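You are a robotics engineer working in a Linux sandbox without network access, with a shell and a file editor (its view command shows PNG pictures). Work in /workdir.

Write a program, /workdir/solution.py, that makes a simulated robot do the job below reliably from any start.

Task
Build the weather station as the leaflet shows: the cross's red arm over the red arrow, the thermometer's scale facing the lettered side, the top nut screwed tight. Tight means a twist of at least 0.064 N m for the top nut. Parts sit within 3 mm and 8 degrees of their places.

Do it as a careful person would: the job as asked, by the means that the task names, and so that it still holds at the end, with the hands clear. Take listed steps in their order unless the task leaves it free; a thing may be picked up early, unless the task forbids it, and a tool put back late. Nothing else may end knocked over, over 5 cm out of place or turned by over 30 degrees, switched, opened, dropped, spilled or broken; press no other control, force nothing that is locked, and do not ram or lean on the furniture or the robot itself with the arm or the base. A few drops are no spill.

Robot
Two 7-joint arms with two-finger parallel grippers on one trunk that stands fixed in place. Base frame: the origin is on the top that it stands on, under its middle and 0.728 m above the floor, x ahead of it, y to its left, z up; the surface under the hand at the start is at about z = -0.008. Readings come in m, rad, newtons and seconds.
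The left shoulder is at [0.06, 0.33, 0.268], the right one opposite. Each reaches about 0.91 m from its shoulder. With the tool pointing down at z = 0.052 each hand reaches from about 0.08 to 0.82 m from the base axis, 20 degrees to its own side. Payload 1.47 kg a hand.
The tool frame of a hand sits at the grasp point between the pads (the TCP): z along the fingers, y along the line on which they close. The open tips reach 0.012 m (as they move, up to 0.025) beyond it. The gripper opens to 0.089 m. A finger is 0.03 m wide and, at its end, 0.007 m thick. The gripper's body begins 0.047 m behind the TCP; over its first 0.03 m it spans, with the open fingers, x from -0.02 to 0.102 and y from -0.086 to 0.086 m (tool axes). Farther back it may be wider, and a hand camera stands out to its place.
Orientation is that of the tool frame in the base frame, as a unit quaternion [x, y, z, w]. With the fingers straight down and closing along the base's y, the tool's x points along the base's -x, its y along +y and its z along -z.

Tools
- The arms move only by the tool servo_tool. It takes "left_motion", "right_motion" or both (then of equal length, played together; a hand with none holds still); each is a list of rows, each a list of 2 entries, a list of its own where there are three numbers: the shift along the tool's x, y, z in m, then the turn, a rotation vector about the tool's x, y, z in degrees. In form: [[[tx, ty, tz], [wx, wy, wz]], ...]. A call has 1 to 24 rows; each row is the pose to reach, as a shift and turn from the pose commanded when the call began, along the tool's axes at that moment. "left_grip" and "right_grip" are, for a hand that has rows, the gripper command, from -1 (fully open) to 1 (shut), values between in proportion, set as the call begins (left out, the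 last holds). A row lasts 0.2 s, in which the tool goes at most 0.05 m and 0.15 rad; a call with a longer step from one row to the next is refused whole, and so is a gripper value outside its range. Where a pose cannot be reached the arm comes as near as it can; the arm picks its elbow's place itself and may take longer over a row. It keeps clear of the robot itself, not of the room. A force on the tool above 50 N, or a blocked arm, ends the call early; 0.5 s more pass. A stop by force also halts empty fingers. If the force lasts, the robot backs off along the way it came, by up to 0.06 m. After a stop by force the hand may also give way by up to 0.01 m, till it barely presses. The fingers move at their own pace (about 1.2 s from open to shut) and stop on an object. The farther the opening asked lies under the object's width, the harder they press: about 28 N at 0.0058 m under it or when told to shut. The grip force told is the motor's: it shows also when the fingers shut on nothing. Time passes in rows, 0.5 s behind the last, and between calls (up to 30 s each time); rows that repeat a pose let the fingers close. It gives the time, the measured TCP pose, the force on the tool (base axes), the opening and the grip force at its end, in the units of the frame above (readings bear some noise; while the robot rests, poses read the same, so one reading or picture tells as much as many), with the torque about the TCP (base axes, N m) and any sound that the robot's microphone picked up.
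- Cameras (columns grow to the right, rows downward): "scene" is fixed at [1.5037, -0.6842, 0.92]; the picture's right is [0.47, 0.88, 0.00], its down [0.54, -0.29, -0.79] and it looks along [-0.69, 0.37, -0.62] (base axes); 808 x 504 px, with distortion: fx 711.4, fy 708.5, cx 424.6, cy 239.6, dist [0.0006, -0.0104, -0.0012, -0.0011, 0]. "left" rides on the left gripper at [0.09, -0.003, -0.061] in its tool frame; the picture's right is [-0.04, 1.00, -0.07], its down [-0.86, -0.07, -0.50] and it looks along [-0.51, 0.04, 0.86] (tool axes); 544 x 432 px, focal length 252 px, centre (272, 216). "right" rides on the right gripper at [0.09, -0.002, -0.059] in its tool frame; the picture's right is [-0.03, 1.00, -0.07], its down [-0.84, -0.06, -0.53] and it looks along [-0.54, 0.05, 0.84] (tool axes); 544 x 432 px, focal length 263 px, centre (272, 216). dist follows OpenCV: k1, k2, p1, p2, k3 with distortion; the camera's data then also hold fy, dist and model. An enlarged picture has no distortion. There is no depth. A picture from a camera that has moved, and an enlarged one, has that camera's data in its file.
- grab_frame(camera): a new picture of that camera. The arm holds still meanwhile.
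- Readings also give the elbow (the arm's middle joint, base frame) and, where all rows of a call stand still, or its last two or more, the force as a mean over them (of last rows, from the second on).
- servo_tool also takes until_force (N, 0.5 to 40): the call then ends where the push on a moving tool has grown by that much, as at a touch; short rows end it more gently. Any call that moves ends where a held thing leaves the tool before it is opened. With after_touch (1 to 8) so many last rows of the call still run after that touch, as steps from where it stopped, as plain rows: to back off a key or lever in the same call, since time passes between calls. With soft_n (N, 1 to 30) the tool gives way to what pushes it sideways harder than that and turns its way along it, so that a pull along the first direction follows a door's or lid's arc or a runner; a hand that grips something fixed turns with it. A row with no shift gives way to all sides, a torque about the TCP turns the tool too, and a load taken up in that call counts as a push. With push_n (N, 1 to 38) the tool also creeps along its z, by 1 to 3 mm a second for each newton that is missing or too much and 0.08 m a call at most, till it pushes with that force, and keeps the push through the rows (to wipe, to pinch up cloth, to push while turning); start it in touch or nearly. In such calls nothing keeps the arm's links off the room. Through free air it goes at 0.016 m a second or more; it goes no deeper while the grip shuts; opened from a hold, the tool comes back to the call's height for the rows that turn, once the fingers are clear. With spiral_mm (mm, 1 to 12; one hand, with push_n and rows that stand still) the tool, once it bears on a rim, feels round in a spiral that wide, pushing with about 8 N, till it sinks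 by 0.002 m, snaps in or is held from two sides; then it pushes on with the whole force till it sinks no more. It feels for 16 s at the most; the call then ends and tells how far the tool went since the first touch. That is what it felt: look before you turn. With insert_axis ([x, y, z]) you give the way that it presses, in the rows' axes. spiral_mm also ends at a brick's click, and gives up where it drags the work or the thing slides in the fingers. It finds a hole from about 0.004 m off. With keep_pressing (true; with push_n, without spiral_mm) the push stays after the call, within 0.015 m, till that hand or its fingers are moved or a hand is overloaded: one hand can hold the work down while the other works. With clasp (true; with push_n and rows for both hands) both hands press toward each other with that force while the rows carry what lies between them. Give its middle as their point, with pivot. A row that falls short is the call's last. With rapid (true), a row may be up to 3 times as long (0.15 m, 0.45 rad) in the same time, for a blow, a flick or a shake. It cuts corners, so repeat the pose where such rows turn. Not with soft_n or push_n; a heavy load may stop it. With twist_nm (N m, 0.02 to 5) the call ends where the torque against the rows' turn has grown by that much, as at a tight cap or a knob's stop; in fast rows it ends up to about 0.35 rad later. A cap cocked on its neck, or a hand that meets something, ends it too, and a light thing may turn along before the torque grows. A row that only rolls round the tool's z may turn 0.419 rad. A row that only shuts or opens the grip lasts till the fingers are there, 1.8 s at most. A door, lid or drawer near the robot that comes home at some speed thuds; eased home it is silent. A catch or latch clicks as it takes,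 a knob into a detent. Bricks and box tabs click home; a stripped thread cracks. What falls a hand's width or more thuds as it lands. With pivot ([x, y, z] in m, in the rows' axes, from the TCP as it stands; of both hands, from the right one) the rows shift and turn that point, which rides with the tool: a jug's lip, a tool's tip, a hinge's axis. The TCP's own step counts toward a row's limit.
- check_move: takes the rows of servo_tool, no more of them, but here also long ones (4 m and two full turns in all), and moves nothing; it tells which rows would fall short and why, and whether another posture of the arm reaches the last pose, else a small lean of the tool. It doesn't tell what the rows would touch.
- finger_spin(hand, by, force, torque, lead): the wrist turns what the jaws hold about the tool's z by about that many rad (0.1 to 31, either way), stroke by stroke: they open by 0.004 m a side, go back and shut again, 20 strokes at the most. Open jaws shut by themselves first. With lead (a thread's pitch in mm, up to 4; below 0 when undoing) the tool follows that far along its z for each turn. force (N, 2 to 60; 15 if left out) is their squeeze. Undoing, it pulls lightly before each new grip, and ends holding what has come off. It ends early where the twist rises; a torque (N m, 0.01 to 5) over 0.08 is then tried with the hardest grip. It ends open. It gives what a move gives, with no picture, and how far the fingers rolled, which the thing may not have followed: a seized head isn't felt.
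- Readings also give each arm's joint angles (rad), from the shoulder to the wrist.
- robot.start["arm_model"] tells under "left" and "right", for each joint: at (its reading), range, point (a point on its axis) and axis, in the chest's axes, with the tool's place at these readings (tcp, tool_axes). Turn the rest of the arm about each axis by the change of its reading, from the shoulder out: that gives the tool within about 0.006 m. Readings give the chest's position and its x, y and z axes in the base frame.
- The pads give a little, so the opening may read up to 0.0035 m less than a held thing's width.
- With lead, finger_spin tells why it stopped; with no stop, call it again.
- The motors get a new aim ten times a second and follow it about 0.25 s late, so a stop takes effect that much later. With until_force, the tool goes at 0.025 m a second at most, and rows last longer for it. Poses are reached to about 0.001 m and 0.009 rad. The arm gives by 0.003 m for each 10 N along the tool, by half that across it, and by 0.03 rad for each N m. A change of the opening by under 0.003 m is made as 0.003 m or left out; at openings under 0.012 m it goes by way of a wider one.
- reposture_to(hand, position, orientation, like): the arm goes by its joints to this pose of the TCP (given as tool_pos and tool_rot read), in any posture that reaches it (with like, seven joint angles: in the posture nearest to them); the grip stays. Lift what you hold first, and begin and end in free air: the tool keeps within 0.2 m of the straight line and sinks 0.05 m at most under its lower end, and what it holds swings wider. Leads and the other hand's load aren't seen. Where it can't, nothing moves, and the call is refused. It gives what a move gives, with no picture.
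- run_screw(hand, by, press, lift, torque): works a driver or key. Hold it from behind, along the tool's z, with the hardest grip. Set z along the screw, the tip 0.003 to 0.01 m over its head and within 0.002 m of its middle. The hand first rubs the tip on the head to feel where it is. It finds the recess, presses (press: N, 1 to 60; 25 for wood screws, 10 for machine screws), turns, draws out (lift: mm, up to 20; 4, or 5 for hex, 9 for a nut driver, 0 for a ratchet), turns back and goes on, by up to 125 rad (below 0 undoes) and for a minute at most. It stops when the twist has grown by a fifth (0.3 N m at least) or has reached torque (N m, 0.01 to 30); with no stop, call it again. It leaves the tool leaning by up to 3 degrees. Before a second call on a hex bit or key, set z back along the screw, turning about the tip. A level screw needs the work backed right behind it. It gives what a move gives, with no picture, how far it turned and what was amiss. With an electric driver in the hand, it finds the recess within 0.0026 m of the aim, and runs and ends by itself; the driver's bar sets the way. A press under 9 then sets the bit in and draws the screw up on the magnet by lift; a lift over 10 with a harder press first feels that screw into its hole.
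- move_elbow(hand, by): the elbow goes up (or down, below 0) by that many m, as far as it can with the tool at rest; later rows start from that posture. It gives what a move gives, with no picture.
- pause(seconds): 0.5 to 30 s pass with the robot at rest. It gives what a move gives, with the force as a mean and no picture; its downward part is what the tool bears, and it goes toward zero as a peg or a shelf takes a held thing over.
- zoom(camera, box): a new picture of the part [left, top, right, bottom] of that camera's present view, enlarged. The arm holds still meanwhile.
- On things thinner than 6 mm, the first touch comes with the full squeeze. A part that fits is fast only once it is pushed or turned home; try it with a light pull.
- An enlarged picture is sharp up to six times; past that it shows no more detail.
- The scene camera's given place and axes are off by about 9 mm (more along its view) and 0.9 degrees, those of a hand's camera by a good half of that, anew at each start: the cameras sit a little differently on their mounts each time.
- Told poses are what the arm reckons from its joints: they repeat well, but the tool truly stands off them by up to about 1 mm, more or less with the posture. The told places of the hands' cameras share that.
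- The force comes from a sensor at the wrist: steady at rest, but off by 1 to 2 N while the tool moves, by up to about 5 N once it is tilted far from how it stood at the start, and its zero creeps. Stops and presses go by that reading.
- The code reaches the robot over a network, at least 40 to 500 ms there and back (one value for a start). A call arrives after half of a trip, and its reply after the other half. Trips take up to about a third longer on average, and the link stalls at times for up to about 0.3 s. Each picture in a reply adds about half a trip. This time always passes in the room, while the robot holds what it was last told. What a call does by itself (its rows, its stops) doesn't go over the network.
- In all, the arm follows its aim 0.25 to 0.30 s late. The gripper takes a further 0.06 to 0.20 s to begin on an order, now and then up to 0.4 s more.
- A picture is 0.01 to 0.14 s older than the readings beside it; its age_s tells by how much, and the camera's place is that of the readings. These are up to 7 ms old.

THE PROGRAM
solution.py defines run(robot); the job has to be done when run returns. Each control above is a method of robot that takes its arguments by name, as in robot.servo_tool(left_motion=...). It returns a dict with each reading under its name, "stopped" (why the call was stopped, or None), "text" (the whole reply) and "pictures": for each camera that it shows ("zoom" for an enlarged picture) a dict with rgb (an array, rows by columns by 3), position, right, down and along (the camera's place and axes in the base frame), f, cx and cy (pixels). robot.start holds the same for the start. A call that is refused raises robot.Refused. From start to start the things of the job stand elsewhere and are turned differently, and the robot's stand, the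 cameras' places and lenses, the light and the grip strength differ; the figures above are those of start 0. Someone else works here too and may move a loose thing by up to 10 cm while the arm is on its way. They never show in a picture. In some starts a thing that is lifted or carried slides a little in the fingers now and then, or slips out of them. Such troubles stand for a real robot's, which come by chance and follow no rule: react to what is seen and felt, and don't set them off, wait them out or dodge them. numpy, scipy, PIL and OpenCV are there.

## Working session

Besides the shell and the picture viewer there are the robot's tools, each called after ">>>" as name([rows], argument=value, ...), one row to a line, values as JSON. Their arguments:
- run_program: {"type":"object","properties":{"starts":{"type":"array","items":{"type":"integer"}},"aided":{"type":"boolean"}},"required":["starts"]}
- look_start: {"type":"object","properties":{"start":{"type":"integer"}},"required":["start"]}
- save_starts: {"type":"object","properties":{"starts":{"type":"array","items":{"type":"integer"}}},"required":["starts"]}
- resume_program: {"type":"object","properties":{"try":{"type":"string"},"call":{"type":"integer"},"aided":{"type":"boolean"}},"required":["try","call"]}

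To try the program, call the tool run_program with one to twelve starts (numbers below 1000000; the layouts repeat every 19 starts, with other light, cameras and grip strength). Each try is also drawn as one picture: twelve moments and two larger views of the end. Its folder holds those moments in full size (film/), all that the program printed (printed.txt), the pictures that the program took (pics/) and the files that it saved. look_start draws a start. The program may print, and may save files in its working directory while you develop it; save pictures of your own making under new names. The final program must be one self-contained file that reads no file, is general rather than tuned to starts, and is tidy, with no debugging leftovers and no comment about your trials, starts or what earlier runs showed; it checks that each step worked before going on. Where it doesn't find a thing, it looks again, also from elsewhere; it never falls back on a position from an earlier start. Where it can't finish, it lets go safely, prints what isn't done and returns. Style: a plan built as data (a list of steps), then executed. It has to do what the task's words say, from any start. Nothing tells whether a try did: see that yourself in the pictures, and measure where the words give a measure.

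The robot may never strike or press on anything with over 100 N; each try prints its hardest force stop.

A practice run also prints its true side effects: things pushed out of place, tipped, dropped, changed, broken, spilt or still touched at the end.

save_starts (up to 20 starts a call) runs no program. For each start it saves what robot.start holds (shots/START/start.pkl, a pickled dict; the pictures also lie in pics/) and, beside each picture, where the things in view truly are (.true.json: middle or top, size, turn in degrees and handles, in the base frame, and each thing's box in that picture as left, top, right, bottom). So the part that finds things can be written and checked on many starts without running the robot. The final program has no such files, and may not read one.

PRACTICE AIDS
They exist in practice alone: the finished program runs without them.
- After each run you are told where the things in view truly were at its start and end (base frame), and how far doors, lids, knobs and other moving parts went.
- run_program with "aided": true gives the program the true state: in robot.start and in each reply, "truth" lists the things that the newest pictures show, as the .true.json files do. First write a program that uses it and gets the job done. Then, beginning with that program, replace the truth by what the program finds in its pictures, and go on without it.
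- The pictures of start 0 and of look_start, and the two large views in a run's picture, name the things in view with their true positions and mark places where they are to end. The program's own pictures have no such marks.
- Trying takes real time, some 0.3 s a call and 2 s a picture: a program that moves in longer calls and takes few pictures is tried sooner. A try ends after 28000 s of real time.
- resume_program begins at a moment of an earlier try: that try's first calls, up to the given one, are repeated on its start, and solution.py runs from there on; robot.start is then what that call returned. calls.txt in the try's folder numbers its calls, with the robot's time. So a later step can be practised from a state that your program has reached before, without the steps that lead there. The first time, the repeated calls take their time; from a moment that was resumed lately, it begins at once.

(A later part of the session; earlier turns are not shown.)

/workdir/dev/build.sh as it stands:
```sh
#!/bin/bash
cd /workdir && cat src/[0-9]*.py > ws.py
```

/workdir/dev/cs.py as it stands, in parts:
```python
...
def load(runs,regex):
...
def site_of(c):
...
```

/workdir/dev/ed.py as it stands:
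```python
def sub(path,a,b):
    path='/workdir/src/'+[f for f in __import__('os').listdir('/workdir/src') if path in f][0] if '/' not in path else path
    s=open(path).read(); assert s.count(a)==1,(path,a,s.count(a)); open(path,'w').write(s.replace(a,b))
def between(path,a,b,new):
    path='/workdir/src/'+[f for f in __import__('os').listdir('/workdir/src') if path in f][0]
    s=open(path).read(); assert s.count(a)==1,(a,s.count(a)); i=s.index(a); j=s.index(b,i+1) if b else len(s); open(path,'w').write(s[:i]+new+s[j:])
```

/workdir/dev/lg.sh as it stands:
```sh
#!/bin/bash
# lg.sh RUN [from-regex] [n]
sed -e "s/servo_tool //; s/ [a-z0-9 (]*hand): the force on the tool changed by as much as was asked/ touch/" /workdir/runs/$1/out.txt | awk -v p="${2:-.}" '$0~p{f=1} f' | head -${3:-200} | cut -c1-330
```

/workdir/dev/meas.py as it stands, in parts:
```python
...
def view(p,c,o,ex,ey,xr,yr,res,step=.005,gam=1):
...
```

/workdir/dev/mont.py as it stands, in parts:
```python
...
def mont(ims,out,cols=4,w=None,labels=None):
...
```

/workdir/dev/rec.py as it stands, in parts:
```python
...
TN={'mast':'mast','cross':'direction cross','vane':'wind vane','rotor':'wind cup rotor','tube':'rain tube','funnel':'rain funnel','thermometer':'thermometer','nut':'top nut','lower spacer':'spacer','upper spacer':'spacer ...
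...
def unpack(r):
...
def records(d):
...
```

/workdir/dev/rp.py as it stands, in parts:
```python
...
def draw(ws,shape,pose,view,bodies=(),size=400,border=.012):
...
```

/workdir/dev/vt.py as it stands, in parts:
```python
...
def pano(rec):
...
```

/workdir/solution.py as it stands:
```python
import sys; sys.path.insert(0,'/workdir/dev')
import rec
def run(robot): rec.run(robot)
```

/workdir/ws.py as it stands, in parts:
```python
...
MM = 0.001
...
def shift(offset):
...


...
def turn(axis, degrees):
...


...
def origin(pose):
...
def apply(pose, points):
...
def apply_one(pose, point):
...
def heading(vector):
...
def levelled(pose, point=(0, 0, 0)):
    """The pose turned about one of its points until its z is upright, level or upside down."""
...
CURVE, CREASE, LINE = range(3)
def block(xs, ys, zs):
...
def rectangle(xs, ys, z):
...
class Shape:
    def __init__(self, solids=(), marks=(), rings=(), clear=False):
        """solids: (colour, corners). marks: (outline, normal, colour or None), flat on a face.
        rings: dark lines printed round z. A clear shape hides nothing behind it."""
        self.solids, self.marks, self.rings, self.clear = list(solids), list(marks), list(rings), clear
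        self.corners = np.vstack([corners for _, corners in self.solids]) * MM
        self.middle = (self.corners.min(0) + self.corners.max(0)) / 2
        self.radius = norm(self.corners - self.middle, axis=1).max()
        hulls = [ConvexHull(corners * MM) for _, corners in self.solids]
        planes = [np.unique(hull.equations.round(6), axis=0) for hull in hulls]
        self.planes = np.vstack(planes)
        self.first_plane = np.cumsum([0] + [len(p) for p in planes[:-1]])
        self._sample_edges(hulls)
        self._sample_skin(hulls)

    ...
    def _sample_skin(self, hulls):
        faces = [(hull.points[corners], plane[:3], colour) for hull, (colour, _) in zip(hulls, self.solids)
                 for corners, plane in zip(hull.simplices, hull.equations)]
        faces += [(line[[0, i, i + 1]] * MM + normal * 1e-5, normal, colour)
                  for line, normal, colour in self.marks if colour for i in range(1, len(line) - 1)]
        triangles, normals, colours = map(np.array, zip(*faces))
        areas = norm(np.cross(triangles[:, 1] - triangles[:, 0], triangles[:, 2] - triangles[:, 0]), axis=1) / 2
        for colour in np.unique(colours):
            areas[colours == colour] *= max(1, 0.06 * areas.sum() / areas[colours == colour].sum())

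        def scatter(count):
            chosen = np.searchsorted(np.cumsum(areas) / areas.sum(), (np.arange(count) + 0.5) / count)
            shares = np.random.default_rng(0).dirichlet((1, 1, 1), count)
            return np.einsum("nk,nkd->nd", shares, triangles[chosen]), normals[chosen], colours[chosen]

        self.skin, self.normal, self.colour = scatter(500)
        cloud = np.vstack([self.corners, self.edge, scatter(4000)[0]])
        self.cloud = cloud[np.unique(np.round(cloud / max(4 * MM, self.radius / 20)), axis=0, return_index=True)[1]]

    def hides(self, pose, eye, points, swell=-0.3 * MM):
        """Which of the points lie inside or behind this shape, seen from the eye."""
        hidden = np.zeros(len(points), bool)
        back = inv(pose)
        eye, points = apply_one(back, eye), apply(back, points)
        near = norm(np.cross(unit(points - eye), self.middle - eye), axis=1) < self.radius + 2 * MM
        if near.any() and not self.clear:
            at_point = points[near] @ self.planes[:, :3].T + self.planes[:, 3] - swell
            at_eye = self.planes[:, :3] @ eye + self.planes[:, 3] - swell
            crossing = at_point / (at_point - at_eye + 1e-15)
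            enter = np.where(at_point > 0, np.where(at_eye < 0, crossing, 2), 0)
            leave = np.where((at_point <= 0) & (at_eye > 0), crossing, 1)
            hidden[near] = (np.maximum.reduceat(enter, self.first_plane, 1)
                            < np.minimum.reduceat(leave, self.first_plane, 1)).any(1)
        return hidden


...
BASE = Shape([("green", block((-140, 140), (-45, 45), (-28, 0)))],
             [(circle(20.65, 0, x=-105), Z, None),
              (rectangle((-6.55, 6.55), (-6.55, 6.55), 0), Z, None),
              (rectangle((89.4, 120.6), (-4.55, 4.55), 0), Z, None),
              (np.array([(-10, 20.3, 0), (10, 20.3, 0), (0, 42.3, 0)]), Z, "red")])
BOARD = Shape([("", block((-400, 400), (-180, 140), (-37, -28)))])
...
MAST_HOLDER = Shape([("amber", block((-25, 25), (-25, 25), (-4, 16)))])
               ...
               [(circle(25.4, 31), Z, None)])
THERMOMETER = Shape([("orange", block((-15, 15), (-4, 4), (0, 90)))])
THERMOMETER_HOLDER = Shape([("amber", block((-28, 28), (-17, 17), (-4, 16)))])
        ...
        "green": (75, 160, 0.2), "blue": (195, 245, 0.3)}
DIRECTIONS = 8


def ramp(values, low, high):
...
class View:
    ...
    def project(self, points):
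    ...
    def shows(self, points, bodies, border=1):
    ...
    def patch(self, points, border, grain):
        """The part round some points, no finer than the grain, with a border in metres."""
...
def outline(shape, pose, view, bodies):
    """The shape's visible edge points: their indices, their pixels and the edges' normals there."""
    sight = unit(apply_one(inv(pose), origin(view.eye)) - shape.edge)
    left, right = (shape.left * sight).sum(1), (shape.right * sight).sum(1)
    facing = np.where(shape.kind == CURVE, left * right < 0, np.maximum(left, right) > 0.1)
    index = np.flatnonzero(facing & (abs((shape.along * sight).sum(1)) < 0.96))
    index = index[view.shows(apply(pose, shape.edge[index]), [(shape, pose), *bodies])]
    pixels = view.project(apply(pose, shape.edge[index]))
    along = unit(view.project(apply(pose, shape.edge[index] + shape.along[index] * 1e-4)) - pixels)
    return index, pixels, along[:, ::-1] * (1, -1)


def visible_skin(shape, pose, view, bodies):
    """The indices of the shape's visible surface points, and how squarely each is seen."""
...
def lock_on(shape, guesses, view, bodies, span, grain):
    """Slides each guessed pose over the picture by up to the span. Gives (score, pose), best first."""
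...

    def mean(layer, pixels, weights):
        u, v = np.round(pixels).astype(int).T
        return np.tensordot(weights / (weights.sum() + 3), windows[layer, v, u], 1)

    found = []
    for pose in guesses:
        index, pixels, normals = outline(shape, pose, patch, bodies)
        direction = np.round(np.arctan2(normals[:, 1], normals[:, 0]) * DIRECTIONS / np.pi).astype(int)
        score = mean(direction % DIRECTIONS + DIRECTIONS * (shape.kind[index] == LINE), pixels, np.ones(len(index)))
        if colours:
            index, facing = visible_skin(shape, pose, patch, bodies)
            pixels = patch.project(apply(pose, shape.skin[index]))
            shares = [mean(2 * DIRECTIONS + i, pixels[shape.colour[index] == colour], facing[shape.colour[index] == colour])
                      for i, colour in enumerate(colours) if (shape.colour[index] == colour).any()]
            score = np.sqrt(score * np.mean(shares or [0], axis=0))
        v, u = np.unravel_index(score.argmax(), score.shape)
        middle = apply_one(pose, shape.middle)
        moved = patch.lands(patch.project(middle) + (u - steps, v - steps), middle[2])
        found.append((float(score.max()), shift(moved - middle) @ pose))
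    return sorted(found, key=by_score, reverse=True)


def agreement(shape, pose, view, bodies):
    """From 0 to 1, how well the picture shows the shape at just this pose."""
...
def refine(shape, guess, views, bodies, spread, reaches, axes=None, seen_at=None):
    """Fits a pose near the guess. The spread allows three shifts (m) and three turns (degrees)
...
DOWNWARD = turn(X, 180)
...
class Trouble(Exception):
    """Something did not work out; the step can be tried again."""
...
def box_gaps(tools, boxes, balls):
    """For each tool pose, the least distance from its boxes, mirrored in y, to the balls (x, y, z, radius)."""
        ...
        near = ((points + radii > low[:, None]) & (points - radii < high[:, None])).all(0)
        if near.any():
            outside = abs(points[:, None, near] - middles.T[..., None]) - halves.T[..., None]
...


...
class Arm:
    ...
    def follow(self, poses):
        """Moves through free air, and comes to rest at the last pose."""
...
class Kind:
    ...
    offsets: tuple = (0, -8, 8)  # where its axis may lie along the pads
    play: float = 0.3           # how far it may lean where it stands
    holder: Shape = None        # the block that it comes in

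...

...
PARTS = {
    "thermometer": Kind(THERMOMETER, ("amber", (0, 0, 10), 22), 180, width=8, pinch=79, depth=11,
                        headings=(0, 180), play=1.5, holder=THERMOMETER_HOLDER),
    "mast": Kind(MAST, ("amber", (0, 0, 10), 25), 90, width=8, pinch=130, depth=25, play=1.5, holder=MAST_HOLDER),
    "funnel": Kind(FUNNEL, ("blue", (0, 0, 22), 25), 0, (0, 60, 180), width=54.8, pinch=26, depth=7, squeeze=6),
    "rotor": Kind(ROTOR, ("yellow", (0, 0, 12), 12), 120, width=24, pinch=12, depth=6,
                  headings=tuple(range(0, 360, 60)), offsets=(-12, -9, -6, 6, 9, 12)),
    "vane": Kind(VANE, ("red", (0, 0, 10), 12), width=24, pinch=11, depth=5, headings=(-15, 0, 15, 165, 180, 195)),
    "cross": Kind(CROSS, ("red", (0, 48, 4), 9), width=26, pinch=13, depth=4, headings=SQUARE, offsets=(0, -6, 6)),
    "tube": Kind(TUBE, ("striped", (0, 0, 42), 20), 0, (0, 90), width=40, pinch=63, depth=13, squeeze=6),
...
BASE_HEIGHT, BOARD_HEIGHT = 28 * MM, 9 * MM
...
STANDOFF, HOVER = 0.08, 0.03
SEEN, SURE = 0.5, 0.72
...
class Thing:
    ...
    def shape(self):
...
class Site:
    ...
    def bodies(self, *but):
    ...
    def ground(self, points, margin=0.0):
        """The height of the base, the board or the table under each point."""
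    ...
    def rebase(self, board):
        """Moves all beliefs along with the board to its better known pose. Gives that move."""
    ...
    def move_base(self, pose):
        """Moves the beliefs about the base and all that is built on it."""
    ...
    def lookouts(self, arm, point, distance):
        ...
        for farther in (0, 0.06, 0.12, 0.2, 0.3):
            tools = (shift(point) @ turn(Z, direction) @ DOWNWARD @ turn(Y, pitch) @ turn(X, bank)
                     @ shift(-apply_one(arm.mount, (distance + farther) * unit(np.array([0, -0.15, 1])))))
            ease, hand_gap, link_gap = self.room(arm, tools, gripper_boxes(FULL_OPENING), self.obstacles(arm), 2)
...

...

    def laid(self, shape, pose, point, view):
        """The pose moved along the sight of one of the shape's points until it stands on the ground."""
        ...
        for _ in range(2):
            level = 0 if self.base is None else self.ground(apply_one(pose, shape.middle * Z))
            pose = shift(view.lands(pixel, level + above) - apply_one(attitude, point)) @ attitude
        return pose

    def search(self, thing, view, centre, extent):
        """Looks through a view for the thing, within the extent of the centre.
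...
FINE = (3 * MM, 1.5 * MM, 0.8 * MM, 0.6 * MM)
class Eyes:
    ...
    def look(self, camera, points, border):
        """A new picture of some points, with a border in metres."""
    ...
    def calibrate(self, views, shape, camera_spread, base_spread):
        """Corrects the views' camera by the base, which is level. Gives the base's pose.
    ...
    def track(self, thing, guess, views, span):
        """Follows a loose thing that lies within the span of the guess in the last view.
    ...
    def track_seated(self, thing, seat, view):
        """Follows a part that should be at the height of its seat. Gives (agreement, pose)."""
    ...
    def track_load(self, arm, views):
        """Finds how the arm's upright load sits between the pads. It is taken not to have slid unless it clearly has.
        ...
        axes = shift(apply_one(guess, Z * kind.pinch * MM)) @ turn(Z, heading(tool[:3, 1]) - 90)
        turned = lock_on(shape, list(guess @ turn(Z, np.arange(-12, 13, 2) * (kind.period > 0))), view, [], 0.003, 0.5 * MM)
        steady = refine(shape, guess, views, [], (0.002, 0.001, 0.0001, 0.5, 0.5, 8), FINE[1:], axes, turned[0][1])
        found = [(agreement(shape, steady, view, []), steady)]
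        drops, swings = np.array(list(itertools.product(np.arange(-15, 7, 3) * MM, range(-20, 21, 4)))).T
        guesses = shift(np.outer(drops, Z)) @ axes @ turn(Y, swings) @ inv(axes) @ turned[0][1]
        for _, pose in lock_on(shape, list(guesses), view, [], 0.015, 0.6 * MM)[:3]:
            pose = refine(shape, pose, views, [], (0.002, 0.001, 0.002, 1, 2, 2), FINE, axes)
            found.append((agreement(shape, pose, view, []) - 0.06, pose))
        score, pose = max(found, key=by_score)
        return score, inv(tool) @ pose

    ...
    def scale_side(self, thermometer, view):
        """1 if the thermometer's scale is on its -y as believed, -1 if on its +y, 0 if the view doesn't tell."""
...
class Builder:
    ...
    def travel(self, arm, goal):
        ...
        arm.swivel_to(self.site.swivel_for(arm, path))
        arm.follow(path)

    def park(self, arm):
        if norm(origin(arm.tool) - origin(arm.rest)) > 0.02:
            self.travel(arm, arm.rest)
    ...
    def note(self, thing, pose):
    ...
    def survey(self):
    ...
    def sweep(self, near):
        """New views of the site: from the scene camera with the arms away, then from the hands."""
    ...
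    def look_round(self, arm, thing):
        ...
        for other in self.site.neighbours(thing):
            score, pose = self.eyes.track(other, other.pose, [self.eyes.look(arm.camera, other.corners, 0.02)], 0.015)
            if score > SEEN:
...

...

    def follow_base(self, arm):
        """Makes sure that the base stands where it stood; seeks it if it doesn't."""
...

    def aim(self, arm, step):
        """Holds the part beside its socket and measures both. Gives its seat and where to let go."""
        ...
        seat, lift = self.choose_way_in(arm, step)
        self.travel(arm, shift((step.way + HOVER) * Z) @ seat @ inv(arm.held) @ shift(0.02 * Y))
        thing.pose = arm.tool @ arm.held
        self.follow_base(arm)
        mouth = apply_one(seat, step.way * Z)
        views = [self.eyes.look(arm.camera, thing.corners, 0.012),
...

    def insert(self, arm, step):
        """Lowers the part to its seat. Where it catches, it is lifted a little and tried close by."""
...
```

```bash
cd /workdir && bash dev/lg.sh 015_start16 "step tube" 16; echo; bash dev/lg.sh 015_start1 "step tube" 36; echo; bash dev/lg.sh 015_start0 "step rotor" 16; grep -c . runs/015_start0/out.txt; grep -B3 Trouble runs/015_start0/out.txt | head -12 | cut -c1-200
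```

```text
[ 303 t693 c24] === step tube
[ 303 t693 c24] plan tube ('left', [4.24, 0.31, 0.07, -49.4, 0.18, 0.01], 0.058)
[ 306 t699 c25] track tube 0.83 (-0.2 -0.1 0.0) (-0.2 -0.2 0.0) ERR(0.4 -0.4 -0.3) yaw-0 tilt0/0
[ 308 t703 c25] track tube 0.84 (0.2 0.0 0.1) (-0.1 0.0 -0.0) ERR(0.6 -0.4 -0.2) yaw-0 tilt0/0
[ 315 t720 c25] seated base 0.41 (-0.5 0.3 0.0) (0.4 0.2 -0.1) ERR(-0.1 0.1 -1.0) yaw0 tilt0/0
[ 319 t732 c26] swivel left [-0.38 -0.07] [ 0.461 -0.531] (0.1 -0.4 -0.3)
[ 328 t732 c27] search base scene ['0.54 (522.6 -29.0 54.9) l0', '0.54 (522.5 -28.5 54.9) l0']
Trouble: the base has been moved
[ 328 t732 c27] === step tube
[ 331 t746 c28] seated base 0.41 (-6.8 15.3 -0.0) (-0.1 0.2 -4.1) ERR(7.8 -7.7 26.9) yaw-4 tilt0/0
[ 334 t756 c28] swivel left [ 0.466 -0.531] [ 0.466 -0.531] (0.2 0.0 0.0)
[ 343 t756 c30] search base scene []
[ 348 t766 c31] search base right []
[ 354 t777 c32] search base right ['0.54 (494.5 5.5 55.2) l0', '0.53 (494.4 5.6 55.3) l0']
Trouble: the base has been moved
[ 355 t780 c32] === step tube

[ 223 t573 c24] === step tube
[ 223 t573 c24] plan tube ('right', [46.67, 0.57, 0.07, -16.02, 0.03, -0.05], 0.058)
[ 226 t580 c25] track tube 0.83 (2.0 0.9 -0.0) (-0.1 -0.1 0.0) ERR(-0.1 0.6 -1.1) yaw0 tilt0/0
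[ 228 t583 c25] track tube 0.83 (-0.0 -0.1 0.3) (-0.0 0.0 0.0) ERR(-0.2 0.5 -0.8) yaw0 tilt0/0
[ 235 t601 c26] seated base 0.76 (-0.2 0.4 -0.0) (0.2 0.2 -0.0) ERR(0.2 0.4 -0.9) yaw0 tilt0/0
[ 237 t601 c26] load tube 0.86 (-0.8 -1.3 13.9) (0.7 -0.6 -0.1) ERR(1.0 0.1 -0.1) yaw0 tilt1/1 w 0.0397 23.8
Trouble: the tube has moved in the fingers
[ 238 t605 c26] === step tube
[ 241 t612 c26] seated base 0.45 (-0.4 -3.3 -0.0) (0.7 -0.1 -0.0) ERR(0.2 -3.2 -0.9) yaw0 tilt1/0
[ 243 t617 c26] swivel right [-0.031 -0.276] [ 0.463 -0.527] (0.3 -0.2 -0.5)
[ 252 t617 c27] search base scene ['0.73 (512.0 -378.3 57.0) l0', '0.58 (510.7 -386.2 57.1) l0']
Trouble: the base has been moved
[ 252 t617 c27] === step tube
[ 253 t622 c28] swivel right [ 0.463 -0.527] [ 0.016 -0.304] (-0.2 0.1 -0.6)
[ 255 t625 c28] seated base 0.30 (-6.4 3.8 -0.0) (-0.3 0.1 -3.9) ERR(6.6 -6.6 27.0) yaw-3 tilt0/0
[ 257 t630 c28] swivel right [ 0.009 -0.304] [ 0.459 -0.529] (-0.5 0.0 -0.1)
[ 266 t630 c29] search base scene ['0.58 (520.5 -389.5 85.0) l0']
Trouble: the base has been moved
[ 266 t630 c29] === step tube
[ 267 t636 c30] swivel right [ 0.459 -0.529] [ 0.014 -0.307] (-0.2 0.2 -0.4)
[ 269 t639 c30] seated base 0.20 (-20.3 9.8 0.0) (-0.2 0.0 -4.4) ERR(1.2 -11.7 55.0) yaw-1 tilt0/0
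[ 271 t644 c30] swivel right [ 0.016 -0.304] [ 0.476 -0.527] (-0.2 0.2 -0.3)
[ 280 t644 c32] search base scene []
[ 286 t656 c33] search base right []
Trouble: there is no clear way for the right arm
[ 287 t660 c34] === step tube
[ 289 t664 c34] seated base 0.36 (9.9 18.6 -0.0) (0.1 0.0 -23.8) ERR(31.4 -2.9 55.0) yaw-20 tilt0/0
[ 291 t670 c34] swivel right [ 0.227 -0.419] [ 0.473 -0.531] (-0.1 0.0 0.2)
[ 300 t670 c36] search base scene []
[ 306 t682 c38] search base right []
Trouble: there is no clear way for the right arm
[ 307 t687 c38] === step tube
[ 309 t691 c38] seated base 0.36 (10.1 18.5 0.0) (0.3 0.1 -23.9) ERR(31.6 -2.9 55.0) yaw-20 tilt0/0
[ 311 t697 c39] swivel right [ 0.206 -0.415] [ 0.466 -0.536] (-0.2 -0.1 -0.1)
[ 320 t697 c41] search base scene []
[ 326 t709 c42] search base right []

[ 225 t396 c27] === step rotor
[ 225 t396 c28] plan rotor None
Trouble: the right arm has no place to look from
[ 225 t396 c28] === step rotor
[ 225 t396 c28] plan rotor None
Trouble: the right arm has no place to look from
[ 225 t396 c28] === step rotor
[ 225 t396 c28] plan rotor None
Trouble: the right arm has no place to look from
[ 225 t396 c28] === step rotor
[ 225 t396 c28] plan rotor None
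Trouble: the right arm has no place to look from
[ 225 t396 c28] === step rotor
[ 225 t396 c28] plan rotor None
Trouble: the right arm has no place to look from
[ 225 t396 c28] === step rotor
113
[  86 t168 c17] calib right (-3.0 2.8 -7.7) (-0.3 -0.5 -0.5) [ 93. 111. 119.] (512.0 -110.8 30.1) ERR(0.0 0.2 1.1) yaw1 tilt0/0
[  89 t175 c17] track lower spacer 0.67 (7.3 -1.3 -0.0) (-0.0 -0.1 -0.0) ERR(9.0 0.4 1.1) yaw0 tilt0/0
[  91 t178 c17] track lower spacer 0.68 (-6.1 -0.9 -11.4) (-3.9 -1.1 -0.1) ERR(2.8 0.0 -10.4) yaw-0 tilt4/0
Trouble: the lower spacer has to be taken another way
--
[  94 t185 c18] track lower spacer 0.67 (1.1 2.9 -4.1) (11.7 4.2 0.2) ERR(4.4 1.3 -14.6) yaw-0 tilt8/0
[  94 t185 c20] plan lower spacer None
[  94 t185 c21] plan lower spacer None
Trouble: no arm can bring the lower spacer to its place
--
[ 102 t202 c23] track lower spacer 0.67 (1.4 0.2 -0.0) (0.0 0.1 -0.3) ERR(9.9 0.6 1.0) yaw0 tilt0/0
[ 108 t213 c23] seated base 0.85 (-0.1 0.1 -0.0) (-0.1 -0.3 -0.1) ERR(0.0 0.2 1.1) yaw0 tilt0/0
```

```bash
cd /workdir && bash dev/lg.sh 015_start3 "step tube" 64 | cut -c1-230
```

```text
[ 363 t884 c31] === step tube
[ 363 t884 c31] plan tube ('left', [-28.78, 0.43, 0.08, -121.61, 0.23, 0.03], 0.058)
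[ 366 t891 c32] track thermometer 0.65 (11.0 10.5 -0.0) (0.2 0.1 -10.8) ERR(12.8 13.2 -1.0) yaw-11 tilt0/0
[ 367 t891 c32] track thermometer holder 0.73 (-2.5 -3.0 -0.0) (0.0 -0.4 0.6) 
[ 368 t891 c32] track tube 0.92 (-0.3 -0.2 0.2) (-0.2 0.3 -0.0) ERR(0.4 1.0 -0.0) yaw0 tilt0/0
[ 370 t896 c32] track tube 0.91 (-0.0 -0.1 0.4) (-0.0 -0.0 0.0) ERR(0.3 0.9 0.4) yaw0 tilt0/0
[ 376 t912 c33] seated base 0.68 (-0.2 0.2 0.0) (0.3 -0.2 -0.4) ERR(1.2 1.3 -0.9) yaw-0 tilt0/0
[ 378 t912 c33] load tube 0.89 (1.1 0.2 -0.1) (-0.2 0.5 1.4) ERR(1.0 1.6 -0.2) yaw-0 tilt1/0 w 0.0397 16.0
[ 378 t912 c33] socket base (-0.5 0.2 -0.2) (0.0 -0.0 -0.3) ERR(0.7 1.3 -1.2) yaw-0 tilt0/0
      touches (-0.7 -0.0 -16.9)
[ 387 t930 c33] seated tube 0.91 (0.7 -0.1 0.0) (-0.0 0.4 -0.0) ERR(0.9 0.9 -0.7) yaw0 tilt0/0
The tube is in its place.
[ 387 t930 c33] === step funnel
[ 387 t930 c34] plan funnel ('left', [-14.69, 0.58, 0.05, 14.64, 0.14, -0.06], 0.073)
[ 391 t943 c34] track funnel 0.87 (-2.6 -0.0 -0.3) (-0.1 -0.1 -0.0) ERR(-0.4 1.1 -0.9) yaw0 tilt0/0
[ 393 t947 c34] track funnel 0.87 (0.1 -0.0 0.1) (-0.0 0.1 -0.0) ERR(-0.3 1.1 -0.8) yaw-0 tilt0/0
[ 400 t964 c35] seated base 0.53 (-2.5 1.1 -0.0) (-0.6 0.4 -0.3) ERR(-1.4 2.0 -1.0) yaw-0 tilt1/0
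[ 402 t964 c35] load funnel 0.79 (-0.6 -0.2 -0.1) (0.4 -0.2 -2.1) ERR(0.2 0.6 -0.6) yaw-0 tilt1/1 w 0.0536 15.9
[ 402 t964 c35] socket tube (0.1 0.2 0.3) (-0.1 -0.5 0.0) ERR(0.6 1.2 -0.3) yaw0 tilt0/0
      touches (1.1 -0.3 -0.5) (-0.5 0.7 -10.0)
[ 416 t990 c35] seated funnel 0.90 (0.2 1.0 -0.0) (0.1 -0.4 0.0) ERR(0.6 1.2 -0.4) yaw0 tilt1/0
The funnel is in its place.
[ 416 t990 c35] === step thermometer
[ 417 t990 c36] scale -1
[ 417 t990 c36] plan thermometer ('left', [-18.65, 0.41, 0.1, -92.67, 0.25, 0.19], 0.026)
[ 421 t1001 c36] track thermometer holder 0.86 (-0.6 -2.1 11.0) (1.8 1.1 -0.1) 
[ 422 t1001 c36] track thermometer 0.58 (-13.1 -14.2 0.0) (-1.8 0.1 9.9) ERR(-0.2 0.4 -1.0) yaw-1 tilt1/0
[ 424 t1006 c36] track thermometer 0.77 (0.8 3.9 -0.1) (1.9 -0.0 1.3) ERR(0.5 2.8 -1.1) yaw-0 tilt0/0
[ 431 t1024 c36] seated base 0.71 (-1.3 0.1 -0.0) (-0.3 0.0 -0.3) ERR(-0.0 1.1 -1.0) yaw-0 tilt0/0
[ 433 t1024 c37] load thermometer 0.75 (1.2 1.7 0.0) (-0.3 0.2 -5.5) ERR(1.7 -0.2 -0.3) yaw5 tilt0/0 w 0.008 28.1
[ 433 t1024 c37] socket base (-1.1 0.1 -0.1) (-0.0 -0.0 -0.3) ERR(0.2 1.2 -1.1) yaw-0 tilt0/0
Trouble: the thermometer did not go home
      touches (-0.3 -0.1 0.2) (-0.1 0.3 0.2) (0.5 -1.1 0.1) (0.3 0.4 0.2) (-1.3 -0.9 0.3) (1.3 -0.1 0.1) (-0.1 -0.7 0.3) (-0.3 -0.5 0.2) (1.3 0.2 0.3) (-1.2 0.1 0.2) (1.5 -1.2 0.2) (0.4 1.1 0.2) (-0.9 -0.9 0.1) (1.1 0.3 0.1) (-0.6
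[ 520 t1159 c37] === step thermometer
[ 522 t1162 c37] seated base 0.53 (-1.3 0.3 -0.0) (-0.1 -0.1 -0.4) ERR(0.0 1.3 -1.0) yaw-0 tilt0/0
[ 524 t1162 c37] load thermometer 0.76 (0.2 -2.0 0.0) (0.1 0.7 7.6) ERR(-0.3 0.6 -0.0) yaw-2 tilt1/0 w 0.008 28.1
[ 524 t1162 c37] socket base (-0.9 0.4 0.2) (0.0 0.0 -0.3) ERR(0.3 1.5 -0.7) yaw-0 tilt0/0
Trouble: the thermometer did not go home
      touches (-0.4 0.1 -1.6) (-1.1 0.1 -1.4) (0.0 -1.5 -0.0) (-0.5 -0.1 -1.5) (-1.4 0.1 -1.4) (-0.2 0.1 -1.5) (-0.7 -0.2 -1.5) (-1.2 -1.0 -0.3) (0.6 0.2 -0.0) (-1.3 0.1 -1.7) (0.3 -0.8 -0.3) (-0.3 -0.1 -1.2) (-0.7 -0.9 -0.2) (1.3
[ 621 t1311 c38] === step thermometer
[ 623 t1314 c38] seated base 0.71 (-1.1 0.2 0.0) (-0.3 0.2 -0.3) ERR(0.1 1.2 -1.0) yaw-0 tilt0/0
[ 625 t1314 c38] load thermometer 0.75 (-5.8 0.2 13.6) (0.2 -3.9 -0.9) ERR(-0.1 -3.7 -14.0) yaw-1 tilt4/1 w 0.008 27.6
Trouble: the thermometer has moved in the fingers
[ 626 t1319 c38] === step thermometer
[ 628 t1321 c39] seated base 0.71 (-1.0 0.1 -0.0) (-0.2 0.3 -0.3) ERR(0.2 1.1 -1.0) yaw-0 tilt0/0
[ 630 t1321 c39] load thermometer 0.81 (0.0 0.0 -0.0) (-0.1 0.2 0.0) ERR(-0.0 -2.0 -14.4) yaw-1 tilt1/4 w 0.008 28.4
[ 630 t1321 c39] socket base (-0.8 0.0 -0.3) (-0.0 -0.0 -0.2) ERR(0.5 1.1 -1.2) yaw-0 tilt0/0
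      touches (-0.9 -0.3 -14.1)
[ 639 t1339 c39] seated thermometer 0.80 (-4.5 -18.1 0.0) (0.5 0.1 -1.8) ERR(-1.2 -0.1 -6.3) yaw-4 tilt0/32
Trouble: the thermometer does not sit in its place
[ 640 t1343 c39] === step thermometer
[ 641 t1343 c39] scale 0
[ 645 t1356 c39] scale -1
[ 645 t1356 c40] plan thermometer ('left', [-28.54, 0.51, 0.11, -71.63, -9.38, -3.56], 0.026)
[ 648 t1363 c40] track thermometer 0.57 (-3.6 -18.2 -8.8) (-1.8 0.3 -3.1) ERR(-0.2 0.7 -11.2) yaw-5 tilt2/32
[ 650 t1368 c40] track thermometer 0.43 (0.8 -18.9 12.8) (-6.6 -1.5 3.5) ERR(-0.9 -13.1 1.1) yaw-2 tilt9/32
[ 651 t1368 c40] search thermometer left []
[ 654 t1378 c40] swivel left [-0.059 -0.258] [ 0.469 -0.529] (0.2 -0.1 -0.1)
[ 663 t1378 c42] search thermometer scene ['0.57 (403.7 528.2 -3.0) l0', '0.56 (404.5 528.3 -3.0) l0']
[ 665 t1390 c42] swivel left [ 0.469 -0.529] [-0.494  0.007] (0.2 0.2 -0.4)
[ 667 t1393 c42] track thermometer 0.65 (19.9 6.2 4.0) (-1.6 0.0 5.5) ERR(-85.4 471.7 -21.0) yaw13 tilt2/32
Trouble: the thermometer was not where it had been
[ 668 t1395 c42] === step thermometer
[ 669 t1395 c43] scale 0
```

```bash
cd /workdir/dev && python3 cs.py '015*'; cat > sh.py <<'E'
"""sh.py 'RUN:regex;RUN:regex' cols width border : draws stored cases"""
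from dim import *
import rp; from mont import mont
def draw_cases(C,cols=4,w=400,border=.012,key='pose'):
    mont([rp.draw(ws,c['shape'],c[key],c['views'][0 if c['kind']=='load' else -1],c['bodies'],w,border) for c in C],'/workdir/dev/v.png',min(cols,len(C)),w,[c['label'] for c in C])
if __name__=='__main__':
    a=sys.argv
    draw_cases([c for x in a[1].split(';') for c in load(*x.split(':'))],int(a[2]),int(a[3]),float(a[4]))
E
python3 sh.py '015*t0:^(89|91|102) track;015*t16:^315 ;015*t3:^(366|422|424|433|524|625|639|648) [tl]\w+ thermometer$' 4 400 .015
```

```text
(no output)
```

View /workdir/dev/v.png

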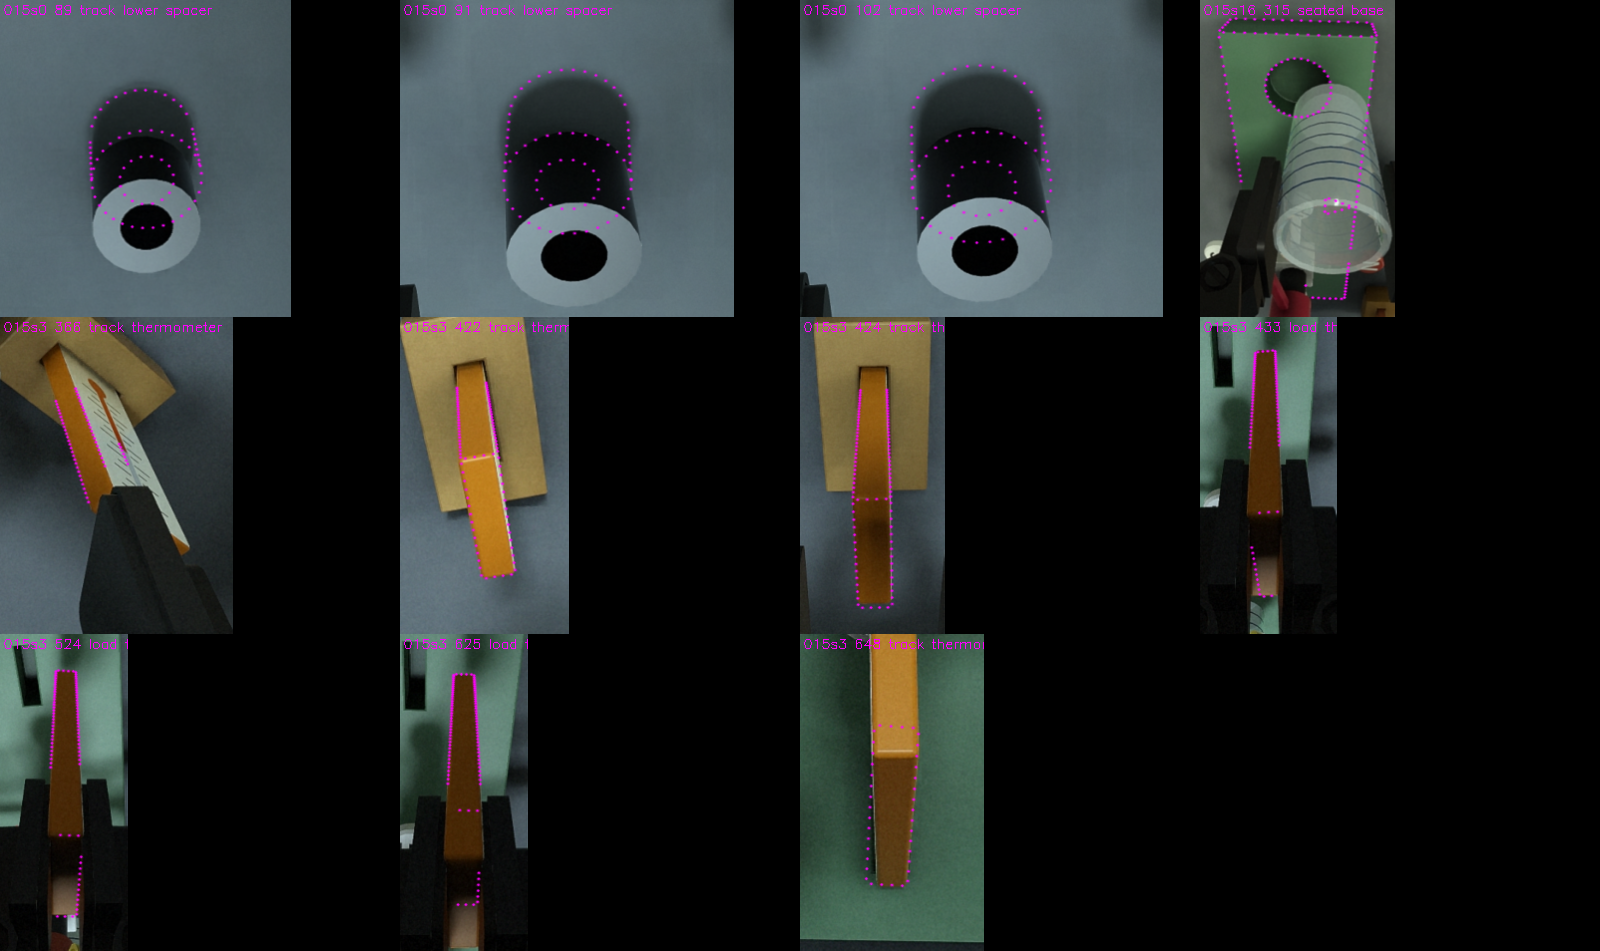

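```bash
cd /workdir/dev && cat > /tmp/t.py <<'E'
import sys; sys.path.insert(0,'/workdir/dev')
from sh import *
import rec
R=rec.records('/workdir/runs/015_start3')
ims=[rec.unpack(R[i][2])['pictures']['zoom']['rgb'] for i in (417,645,421,639)]
mont(ims,'v.png',4,400)
E
python3 /tmp/t.py
```

```text
(no output)
```

View /workdir/dev/v.png

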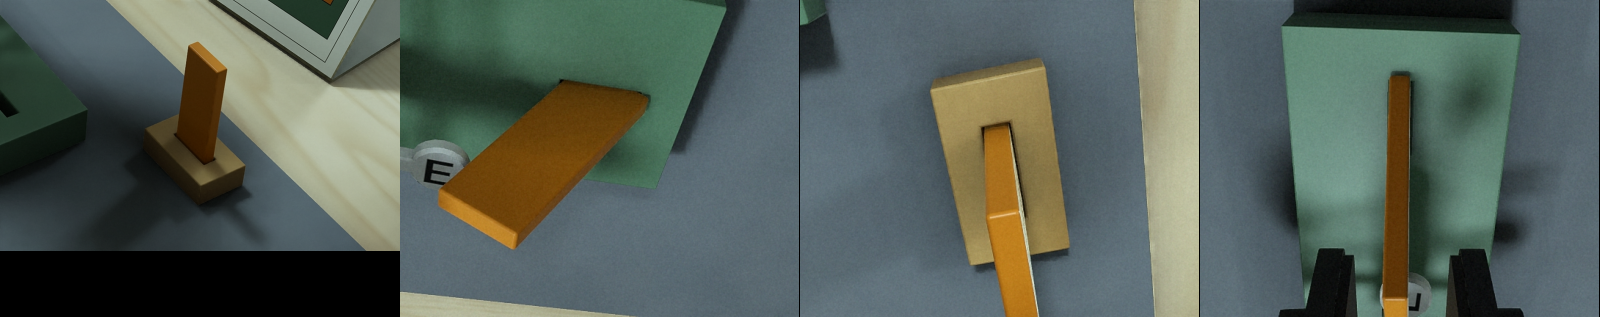

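```bash
cd /workdir/dev && cat > /tmp/e.py <<'E'
from ed import *
sub('20_shapes','''        self.skin, self.normal, self.colour = scatter(500)
''','''        self.skin, self.normal, self.colour = scatter(500)
        for line, normal, colour in self.marks:
            offsets = self.skin[:, None] - line * MM
            sides = np.sign(np.cross(np.roll(line, -1, 0) - line, offsets) @ normal)
            if colour:
                self.colour[(abs(sides.sum(1)) == len(line)) & (abs(offsets[:, 0] @ normal) < 1e-4)] = colour
''')
sub('20_shapes','''THERMOMETER = Shape([("orange", block((-15, 15), (-4, 4), (0, 90)))])''','''THERMOMETER = Shape([("orange", block((-15, 15), (-4, 4), (0, 90)))],
                    [(apply(turn(X, 90), rectangle((-15, 15), (0, 90), 4)), -Y, "white")])''')
sub('50_plan','("amber", (0, 0, 10), 22), 180, width=8,','("amber", (0, 0, 10), 22), width=8,')
sub('20_shapes','A clear shape hides nothing behind it.','A clear shape hides no part of itself.')
sub('20_shapes','if near.any() and not self.clear:','if near.any():')
sub('30_vision','''    index = index[view.shows(apply(pose, shape.edge[index]), [(shape, pose), *bodies])]
''','''    index = index[view.shows(apply(pose, shape.edge[index]), bodies if shape.clear else [(shape, pose), *bodies])]
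''')
between('30_vision','        direction = np.round(','        v, u = np.unravel','''        direction = np.round(heading(normals) * DIRECTIONS / 180).astype(int) % DIRECTIONS
        rarity = np.sqrt(len(index) / DIRECTIONS / np.bincount(direction)[direction])
        score = mean(direction + DIRECTIONS * (shape.kind[index] == LINE), pixels, rarity)
        if colours:
            index, facing = visible_skin(shape, pose, patch, bodies)
            pixels = patch.project(apply(pose, shape.skin[index]))
            shares = [np.minimum(mean(2 * DIRECTIONS + i, pixels[own], facing[own]) / MATT_SHARE, 1)
                      for i, colour in enumerate(colours) if facing[own := shape.colour[index] == colour].sum() > 3]
            score = np.sqrt(score * np.mean(shares or [0], axis=0))
''')
sub('30_vision','DIRECTIONS = 8\n','MATT_SHARE = 0.6    # so much of a surface shows its colour at least; the rest may shine\nDIRECTIONS = 8\n')
sub('50_plan','''    play: float = 0.3 ''','''    rolls: bool = False         # it can turn about its axis as the pads close
    play: float = 0.3 ''')
sub('50_plan','depth=25, play=1.5, holder=MAST_HOLDER),','depth=25,\n                 rolls=True, play=1.5, holder=MAST_HOLDER),')
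sub('50_plan','offsets=(-12, -9, -6, 6, 9, 12)),','offsets=(-12, -9, -6, 6, 9, 12), rolls=True),')
sub('50_plan','depth=5, headings=(-15, 0, 15, 165, 180, 195)),','depth=5,\n                 headings=(-15, 0, 15, 165, 180, 195), rolls=True),')
sub('70_eyes','''        turned = lock_on(shape, list(guess @ turn(Z, np.arange(-12, 13, 2) * (kind.period > 0))), view, [], 0.003, 0.5 * MM)
        steady = refine(shape, guess, views, [], (0.002, 0.001, 0.0001, 0.5, 0.5, 8), FINE[1:], axes, turned[0][1])
''','''        roll = 8 if kind.rolls else 0
        turned = lock_on(shape, list(guess @ turn(Z, np.arange(-roll, roll + 1, 2))), view, [], 0.003, 0.5 * MM)[0][1]
        steady = refine(shape, guess, views, [], (0.002, 0.001, 0, 0.1, 0.3, roll), FINE[1:], axes, turned)
''')
sub('70_eyes','@ inv(axes) @ turned[0][1]','@ inv(axes) @ guess')
sub('70_eyes','(0.002, 0.001, 0.002, 1, 2, 2), FINE, axes)','(0.002, 0.001, 0.002, 0.1, 2, roll), FINE, axes)')
sub('60_site','''    def laid(self, shape, pose, point, view):''','''    def laid(self, shape, pose, point, view):''')
sub('60_site','''            level = 0 if self.base is None else self.ground(apply_one(pose, shape.middle * Z))
''','''            level = 0 if self.base is None else self.ground(apply_one(pose, shape.middle * Z))
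            if shape is BASE and self.base is not None:
                level = origin(self.base)[2] - BASE_HEIGHT
''')
sub('60_site','''            tools = (shift(point) @ turn(Z, direction) @ DOWNWARD @ turn(Y, pitch) @ turn(X, bank)
''','''            slant = 1 + 4 * farther
            tools = (shift(point) @ turn(Z, direction) @ DOWNWARD @ turn(Y, slant * pitch) @ turn(X, slant * bank)
''')
E
PYTHONPATH=. python3 /tmp/e.py; bash build.sh; cat > ev.py <<'E'
"""ev.py RUNS kinds [verbose-regex]: re-run trackers of the current ws.py on stored cases"""
from sh import *
from collections import defaultdict
def redo(c):
    s,e=site_of(c); th=s.things[c['name']]
    if c['kind']=='load':
        a=A(); a.load=th; a.held=c['held']; a.mount=c['mount']; sc,h=e.track_load(a,c['views']); return sc,c['views'][0].told@inv(a.mount)@h
    if c['kind']=='seated': return e.track_seated(th,c['guess'],c['views'][0])
    if c['kind']=='track': return e.track(th,c['guess'],c['views'],*c['args'])
    if c['kind']=='search':
        r=s.search(th,c['views'][0],*c['args']); c['all']=r; return r[0] if r else (0,None)
if __name__=='__main__':
    S=defaultdict(list); bad=[]
    for c in load(sys.argv[1],sys.argv[2]):
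        g=err(c,c['guess']) if c['guess'] is not None else ''
        if len(g) and norm(g)>22: continue
        sc,p=redo(c); c['pose']=p; E=err(c,p) if p is not None else ''
        ok=not len(E) or norm(E)<3
        if ok: S[c['kind'],c['name'].split('er sp')[-1]].append(sc)
        if not ok or sc<.6 or len(sys.argv)>3 and re.search(sys.argv[3],c['label']): print(c['label'],round(sc,2),E,'guess',g); bad.append(c)
    for k,v in S.items(): print(*k,len(v),np.round(np.percentile(v,[0,25,50]),2),end='; ')
    if bad: draw_cases(bad[:12],4,400,.015)
E
python3 ev.py '014*,015*' 'track|load|seated'
```

```text
014s16 38 track leaflet 0.87 [20.1  1.7  0.1] guess [16.1  6.7  0.2]
014s16 296 load rotor 0.88 [ 1.  -3.9  3.3] guess [ 1.5 -4.2  2.9]
014s3 40 load mast 0.79 [ 1.3 -2.8  4.1] guess [ 0.9  1.  -0.5]
015s0 91 track lower spacer 0.75 [  2.7   0.  -10.4] guess [9.  0.4 1.1]
015s0 94 track lower spacer 0.76 [  4.4   1.3 -14.6] guess [  2.8   0.  -10.4]
015s0 102 track lower spacer 0.74 [9.9 0.5 0.9] guess [8.5 0.4 1. ]
015s1 241 seated base 0.73 [ 0.2 -3.1 -0.9] guess [ 0.5 -0.  -0.9]
015s16 150 track thermometer 0.46 [ 2.9  0.6 -1.1] guess [-0.1 -0.1 -1. ]
015s3 366 track thermometer 0.81 [12.8 13.2 -1. ] guess [ 1.7  2.9 -1. ]
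015s3 376 seated base 0.84 [-2.8  2.3 -1. ] guess [ 1.3  1.1 -1. ]
015s3 424 track thermometer 0.92 [ 0.5  2.8 -1.1] guess [-0.2  0.4 -1. ]
015s3 630 load thermometer 0.89 [ -0.   -1.8 -14.7] guess [  0.   -1.8 -14.4]
015s3 639 seated thermometer 0.9 [-1.2 -0.1 -6.3] guess [ 3.3 18.4 -6.3]
015s3 648 track thermometer 0.64 [-2.9 -5.7 16. ] guess [ 3.1 17.5 -2.4]
015s3 650 track thermometer 0.56 [ -4.9 -20.   15.7] guess [ -0.2   0.7 -11.2]
track tube 13 [0.8  0.83 0.87]; track mast 14 [0.8  0.84 0.86]; load mast 6 [0.77 0.81 0.83]; seated mast 7 [0.8  0.86 0.87]; track cross 17 [0.86 0.93 0.96]; load cross 7 [0.89 0.91 0.93]; seated cross 7 [0.92 0.94 0.95]; track acer 30 [0.77 0.89 0.95]; load acer 13 [0.89 0.93 0.93]; seated acer 12 [0.77 0.85 0.9 ]; track vane 12 [0.94 0.95 0.96]; load vane 6 [0.93 0.93 0.94]; seated vane 6 [0.93 0.93 0.94]; track rotor 8 [0.96 0.96 0.96]; load rotor 4 [0.94 0.94 0.94]; seated rotor 4 [0.93 0.94 0.94]; track nut 10 [0.89 0.95 0.95]; load nut 5 [0.82 0.87 0.94]; seated nut 4 [0.95 0.95 0.96]; track mast holder 10 [0.89 0.94 0.96]; seated base 34 [0.65 0.93 0.96]; load tube 2 [0.85 0.86 0.87]; track thermometer holder 3 [0.79 0.83 0.87]; seated tube 1 [0.91 0.91 0.91]; track funnel 2 [0.96 0.97 0.97]; load funnel 1 [0.96 0.96 0.96]; seated funnel 1 [0.98 0.98 0.98]; track thermometer 1 [0.72 0.72 0.72]; load thermometer 3 [0.91 0.93 0.95]; 
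```

```bash
cd /workdir/dev && cat > /tmp/e.py <<'E'
from ed import *
B='80_builder'
between(B,'    def follow_base','    def aim(self','''    def sees_base(self, arm):
        base = self.things["base"]
        view = self.eyes.look(arm.camera, base.corners, 0.06)
        score, pose = lock_on(BASE, [base.pose], view, self.site.bodies(base), 0.06, 2 * MM)[0]
        return score > SURE and norm(origin(pose) - origin(base.pose)) < 5 * MM

    def find_base(self):
        base = self.things["base"]
        for view in self.sweep(origin(base.pose)):
            if found := self.site.search(base, view, origin(base.pose) - BASE_HEIGHT * Z, 0.2):
                pose = levelled(found[0][1])
                if norm(apply(pose, BASE.corners) - base.corners, axis=1).max() < 4 * MM:
                    return
                self.site.move_base(pose)
                break
        raise Trouble("the base is not where it had been")

''')
sub(B,'''        self.travel(arm, shift((step.way + HOVER) * Z) @ seat @ inv(arm.held) @ shift(0.02 * Y))
        thing.pose = arm.tool @ arm.held
        self.follow_base(arm)
''','''        beside = shift((step.way + HOVER) * Z) @ seat @ inv(arm.held) @ shift(0.02 * Y)
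        self.travel(arm, beside)
        if not self.sees_base(arm):
            self.find_base()
            self.travel(arm, beside)
''')
sub(B,'''        arm.follow(path)
''','''        arm.follow(path)
        if arm.load:
            arm.load.pose = arm.tool @ arm.held
''')
sub(B,'other.corners, 0.02)], 0.015)','other.corners, 0.02)], 0.008)')
sub('70_eyes','''            found.append((agreement(shape, pose, view, []) - 0.06, pose))
''','''            sideways = abs(apply_one(inv(axes) @ pose, Z * kind.pinch * MM)[0])
            found.append((agreement(shape, pose, view, []) - 0.04 - 0.06 * ramp(sideways, MM, 3 * MM), pose))
''')
E
PYTHONPATH=. python3 /tmp/e.py; bash build.sh; cat > sv.py <<'E'
"""survey test on the 010 panoramas and recorded runs"""
import sys,glob; from lay import *
import rec
def sources():
    for s in range(10):
        r=pickle.load(open(f'/workdir/runs/010_start{s}/survey.pkl','rb')); yield f'010s{s}',r['start'],[p for _,p in r['tiles']],r['scene']['truth']+r['start']['truth']
    for pat in sys.argv[1:]:
        for d in sorted(glob.glob('/workdir/runs/'+pat)):
            Rr=pickle.load(open(d+'/rec_000.pkl','rb')); z=[rec.unpack(x[2]) for x in Rr if x[0]=='zoom'][:9]
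            yield d[-12:],rec.unpack(Rr[0][2]),[x['pictures']['zoom'] for x in z],[t for x in Rr[:30] if not isinstance(x[2],str) for t in x[2].get('truth',[])]
for tag,start,tiles,T in sources():
    r=R(); r.start=start; b=Builder(r); v=pano(dict(start=start,tiles=[(0,t) for t in tiles])); t0=time.time()
    f=b.site.search(b.things['base'],v,np.array([.45,0,0]),.7); o=[f'base{f[0][0]:.2f}']
    b.things['base'].pose=b.things['board'].pose=levelled(f[0][1]); b.site.rebase(b.eyes.calibrate([v],BASE+BOARD,(.009,.9),(.02,2)))
    tb=[t for t in T if t['name']==TN['base']]; off=np.array(tb[0]['centre'])-b.things['base'].middle if tb else 0
    for th in list(b.things.values()):
        if th.pose is None:
            f=b.site.search(th,v,origin(b.site.base)-BASE_HEIGHT*Z,.65)
            def good(p): return any(norm((apply_one(p,th.shape.middle)+off-t['centre'])[:2])<(.035 if th.name in('leaflet','rotor') else .02) for t in T if t['name']==TN[th.name])
            o.append(th.name[:3]+' '.join(f'{s:.2f}'[1:]+('' if good(p) else 'X') for s,p in f[:2]))
            if f and good(f[0][1]):
                b.note(th,f[0][1])
                if th.name=='thermometer': o[-1]+='/%d'%b.eyes.scale_side(th,v)
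    print(tag,*o,f'{time.time()-t0:.0f}s')
E
python3 sv.py '01[45]*t16'
```

```text
010s0 base0.97 lea.73X the.86 .51X/1 mas.92 fun.92 rot.96 .53X van.94 cro.92 tub nut.97 low.96 upp.96 .69X 5s
010s1 base0.97 lea.93 .67X the.90 .56X/1 mas.93 fun.97 rot.97 .58X van.96 cro.95 tub.79 nut.96 low.94 upp.96 6s
010s2 base0.96 lea.88 .56X the.93 .59X/1 mas.92 fun.95 rot.95 .61X van.95 cro.95 tub.86 nut.95 low.96 upp.95 6s
010s3 base0.85 lea.96 .63X the.88/1 mas.92 fun.95 rot.98 van.95 .62X cro.83 tub.84 .59X nut.98 low.94 .63X upp.97 .63X 8s
010s4 base0.88 lea.96 .59X the.94 .56X/1 mas.90 fun.95 rot.97 .61X van.94 cro.95 tub.83 nut.96 low.96 upp.95 6s
010s5 base0.97 lea.96 .51X the.94 .51X/1 mas.92 fun.95 rot.97 van.96 cro.95 tub.85 .85 nut.97 low.95 upp.96 6s
010s6 base0.80 lea.95 .64X the.90 .52X/1 mas.90 fun.95 rot.96 .65X van.95 cro.95 tub.80 nut.96 low.96 upp.96 6s
010s7 base0.95 lea.97 the.87 .61X/1 mas.95 fun.98 rot.98 van.95 cro.94 tub.76 .76 nut.98 low.96 upp.88 .70X 10s
010s8 base0.97 lea.96 .70X the.85 .51X/1 mas.92 fun.97 rot.88 van.94 cro.92 tub.87 .54X nut.97 low.96 upp.96 8s
010s9 base0.93 lea.81 .68X the.93/1 mas.91 fun.97 rot.95 van.94 cro.95 tub.81 nut.95 low.94 upp.95 .71X 6s
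/014_start16 base0.97 lea.91 .58X the.94/1 mas.91 fun.95 rot.96 van.95 cro.96 .63X tub.83 nut.96 low.95 upp.96 7s
/015_start16 base0.97 lea.96 .63X the.94/1 mas.92 fun.95 rot.96 van.95 cro.96 .63X tub.83 nut.96 low.95 upp.96 8s
```

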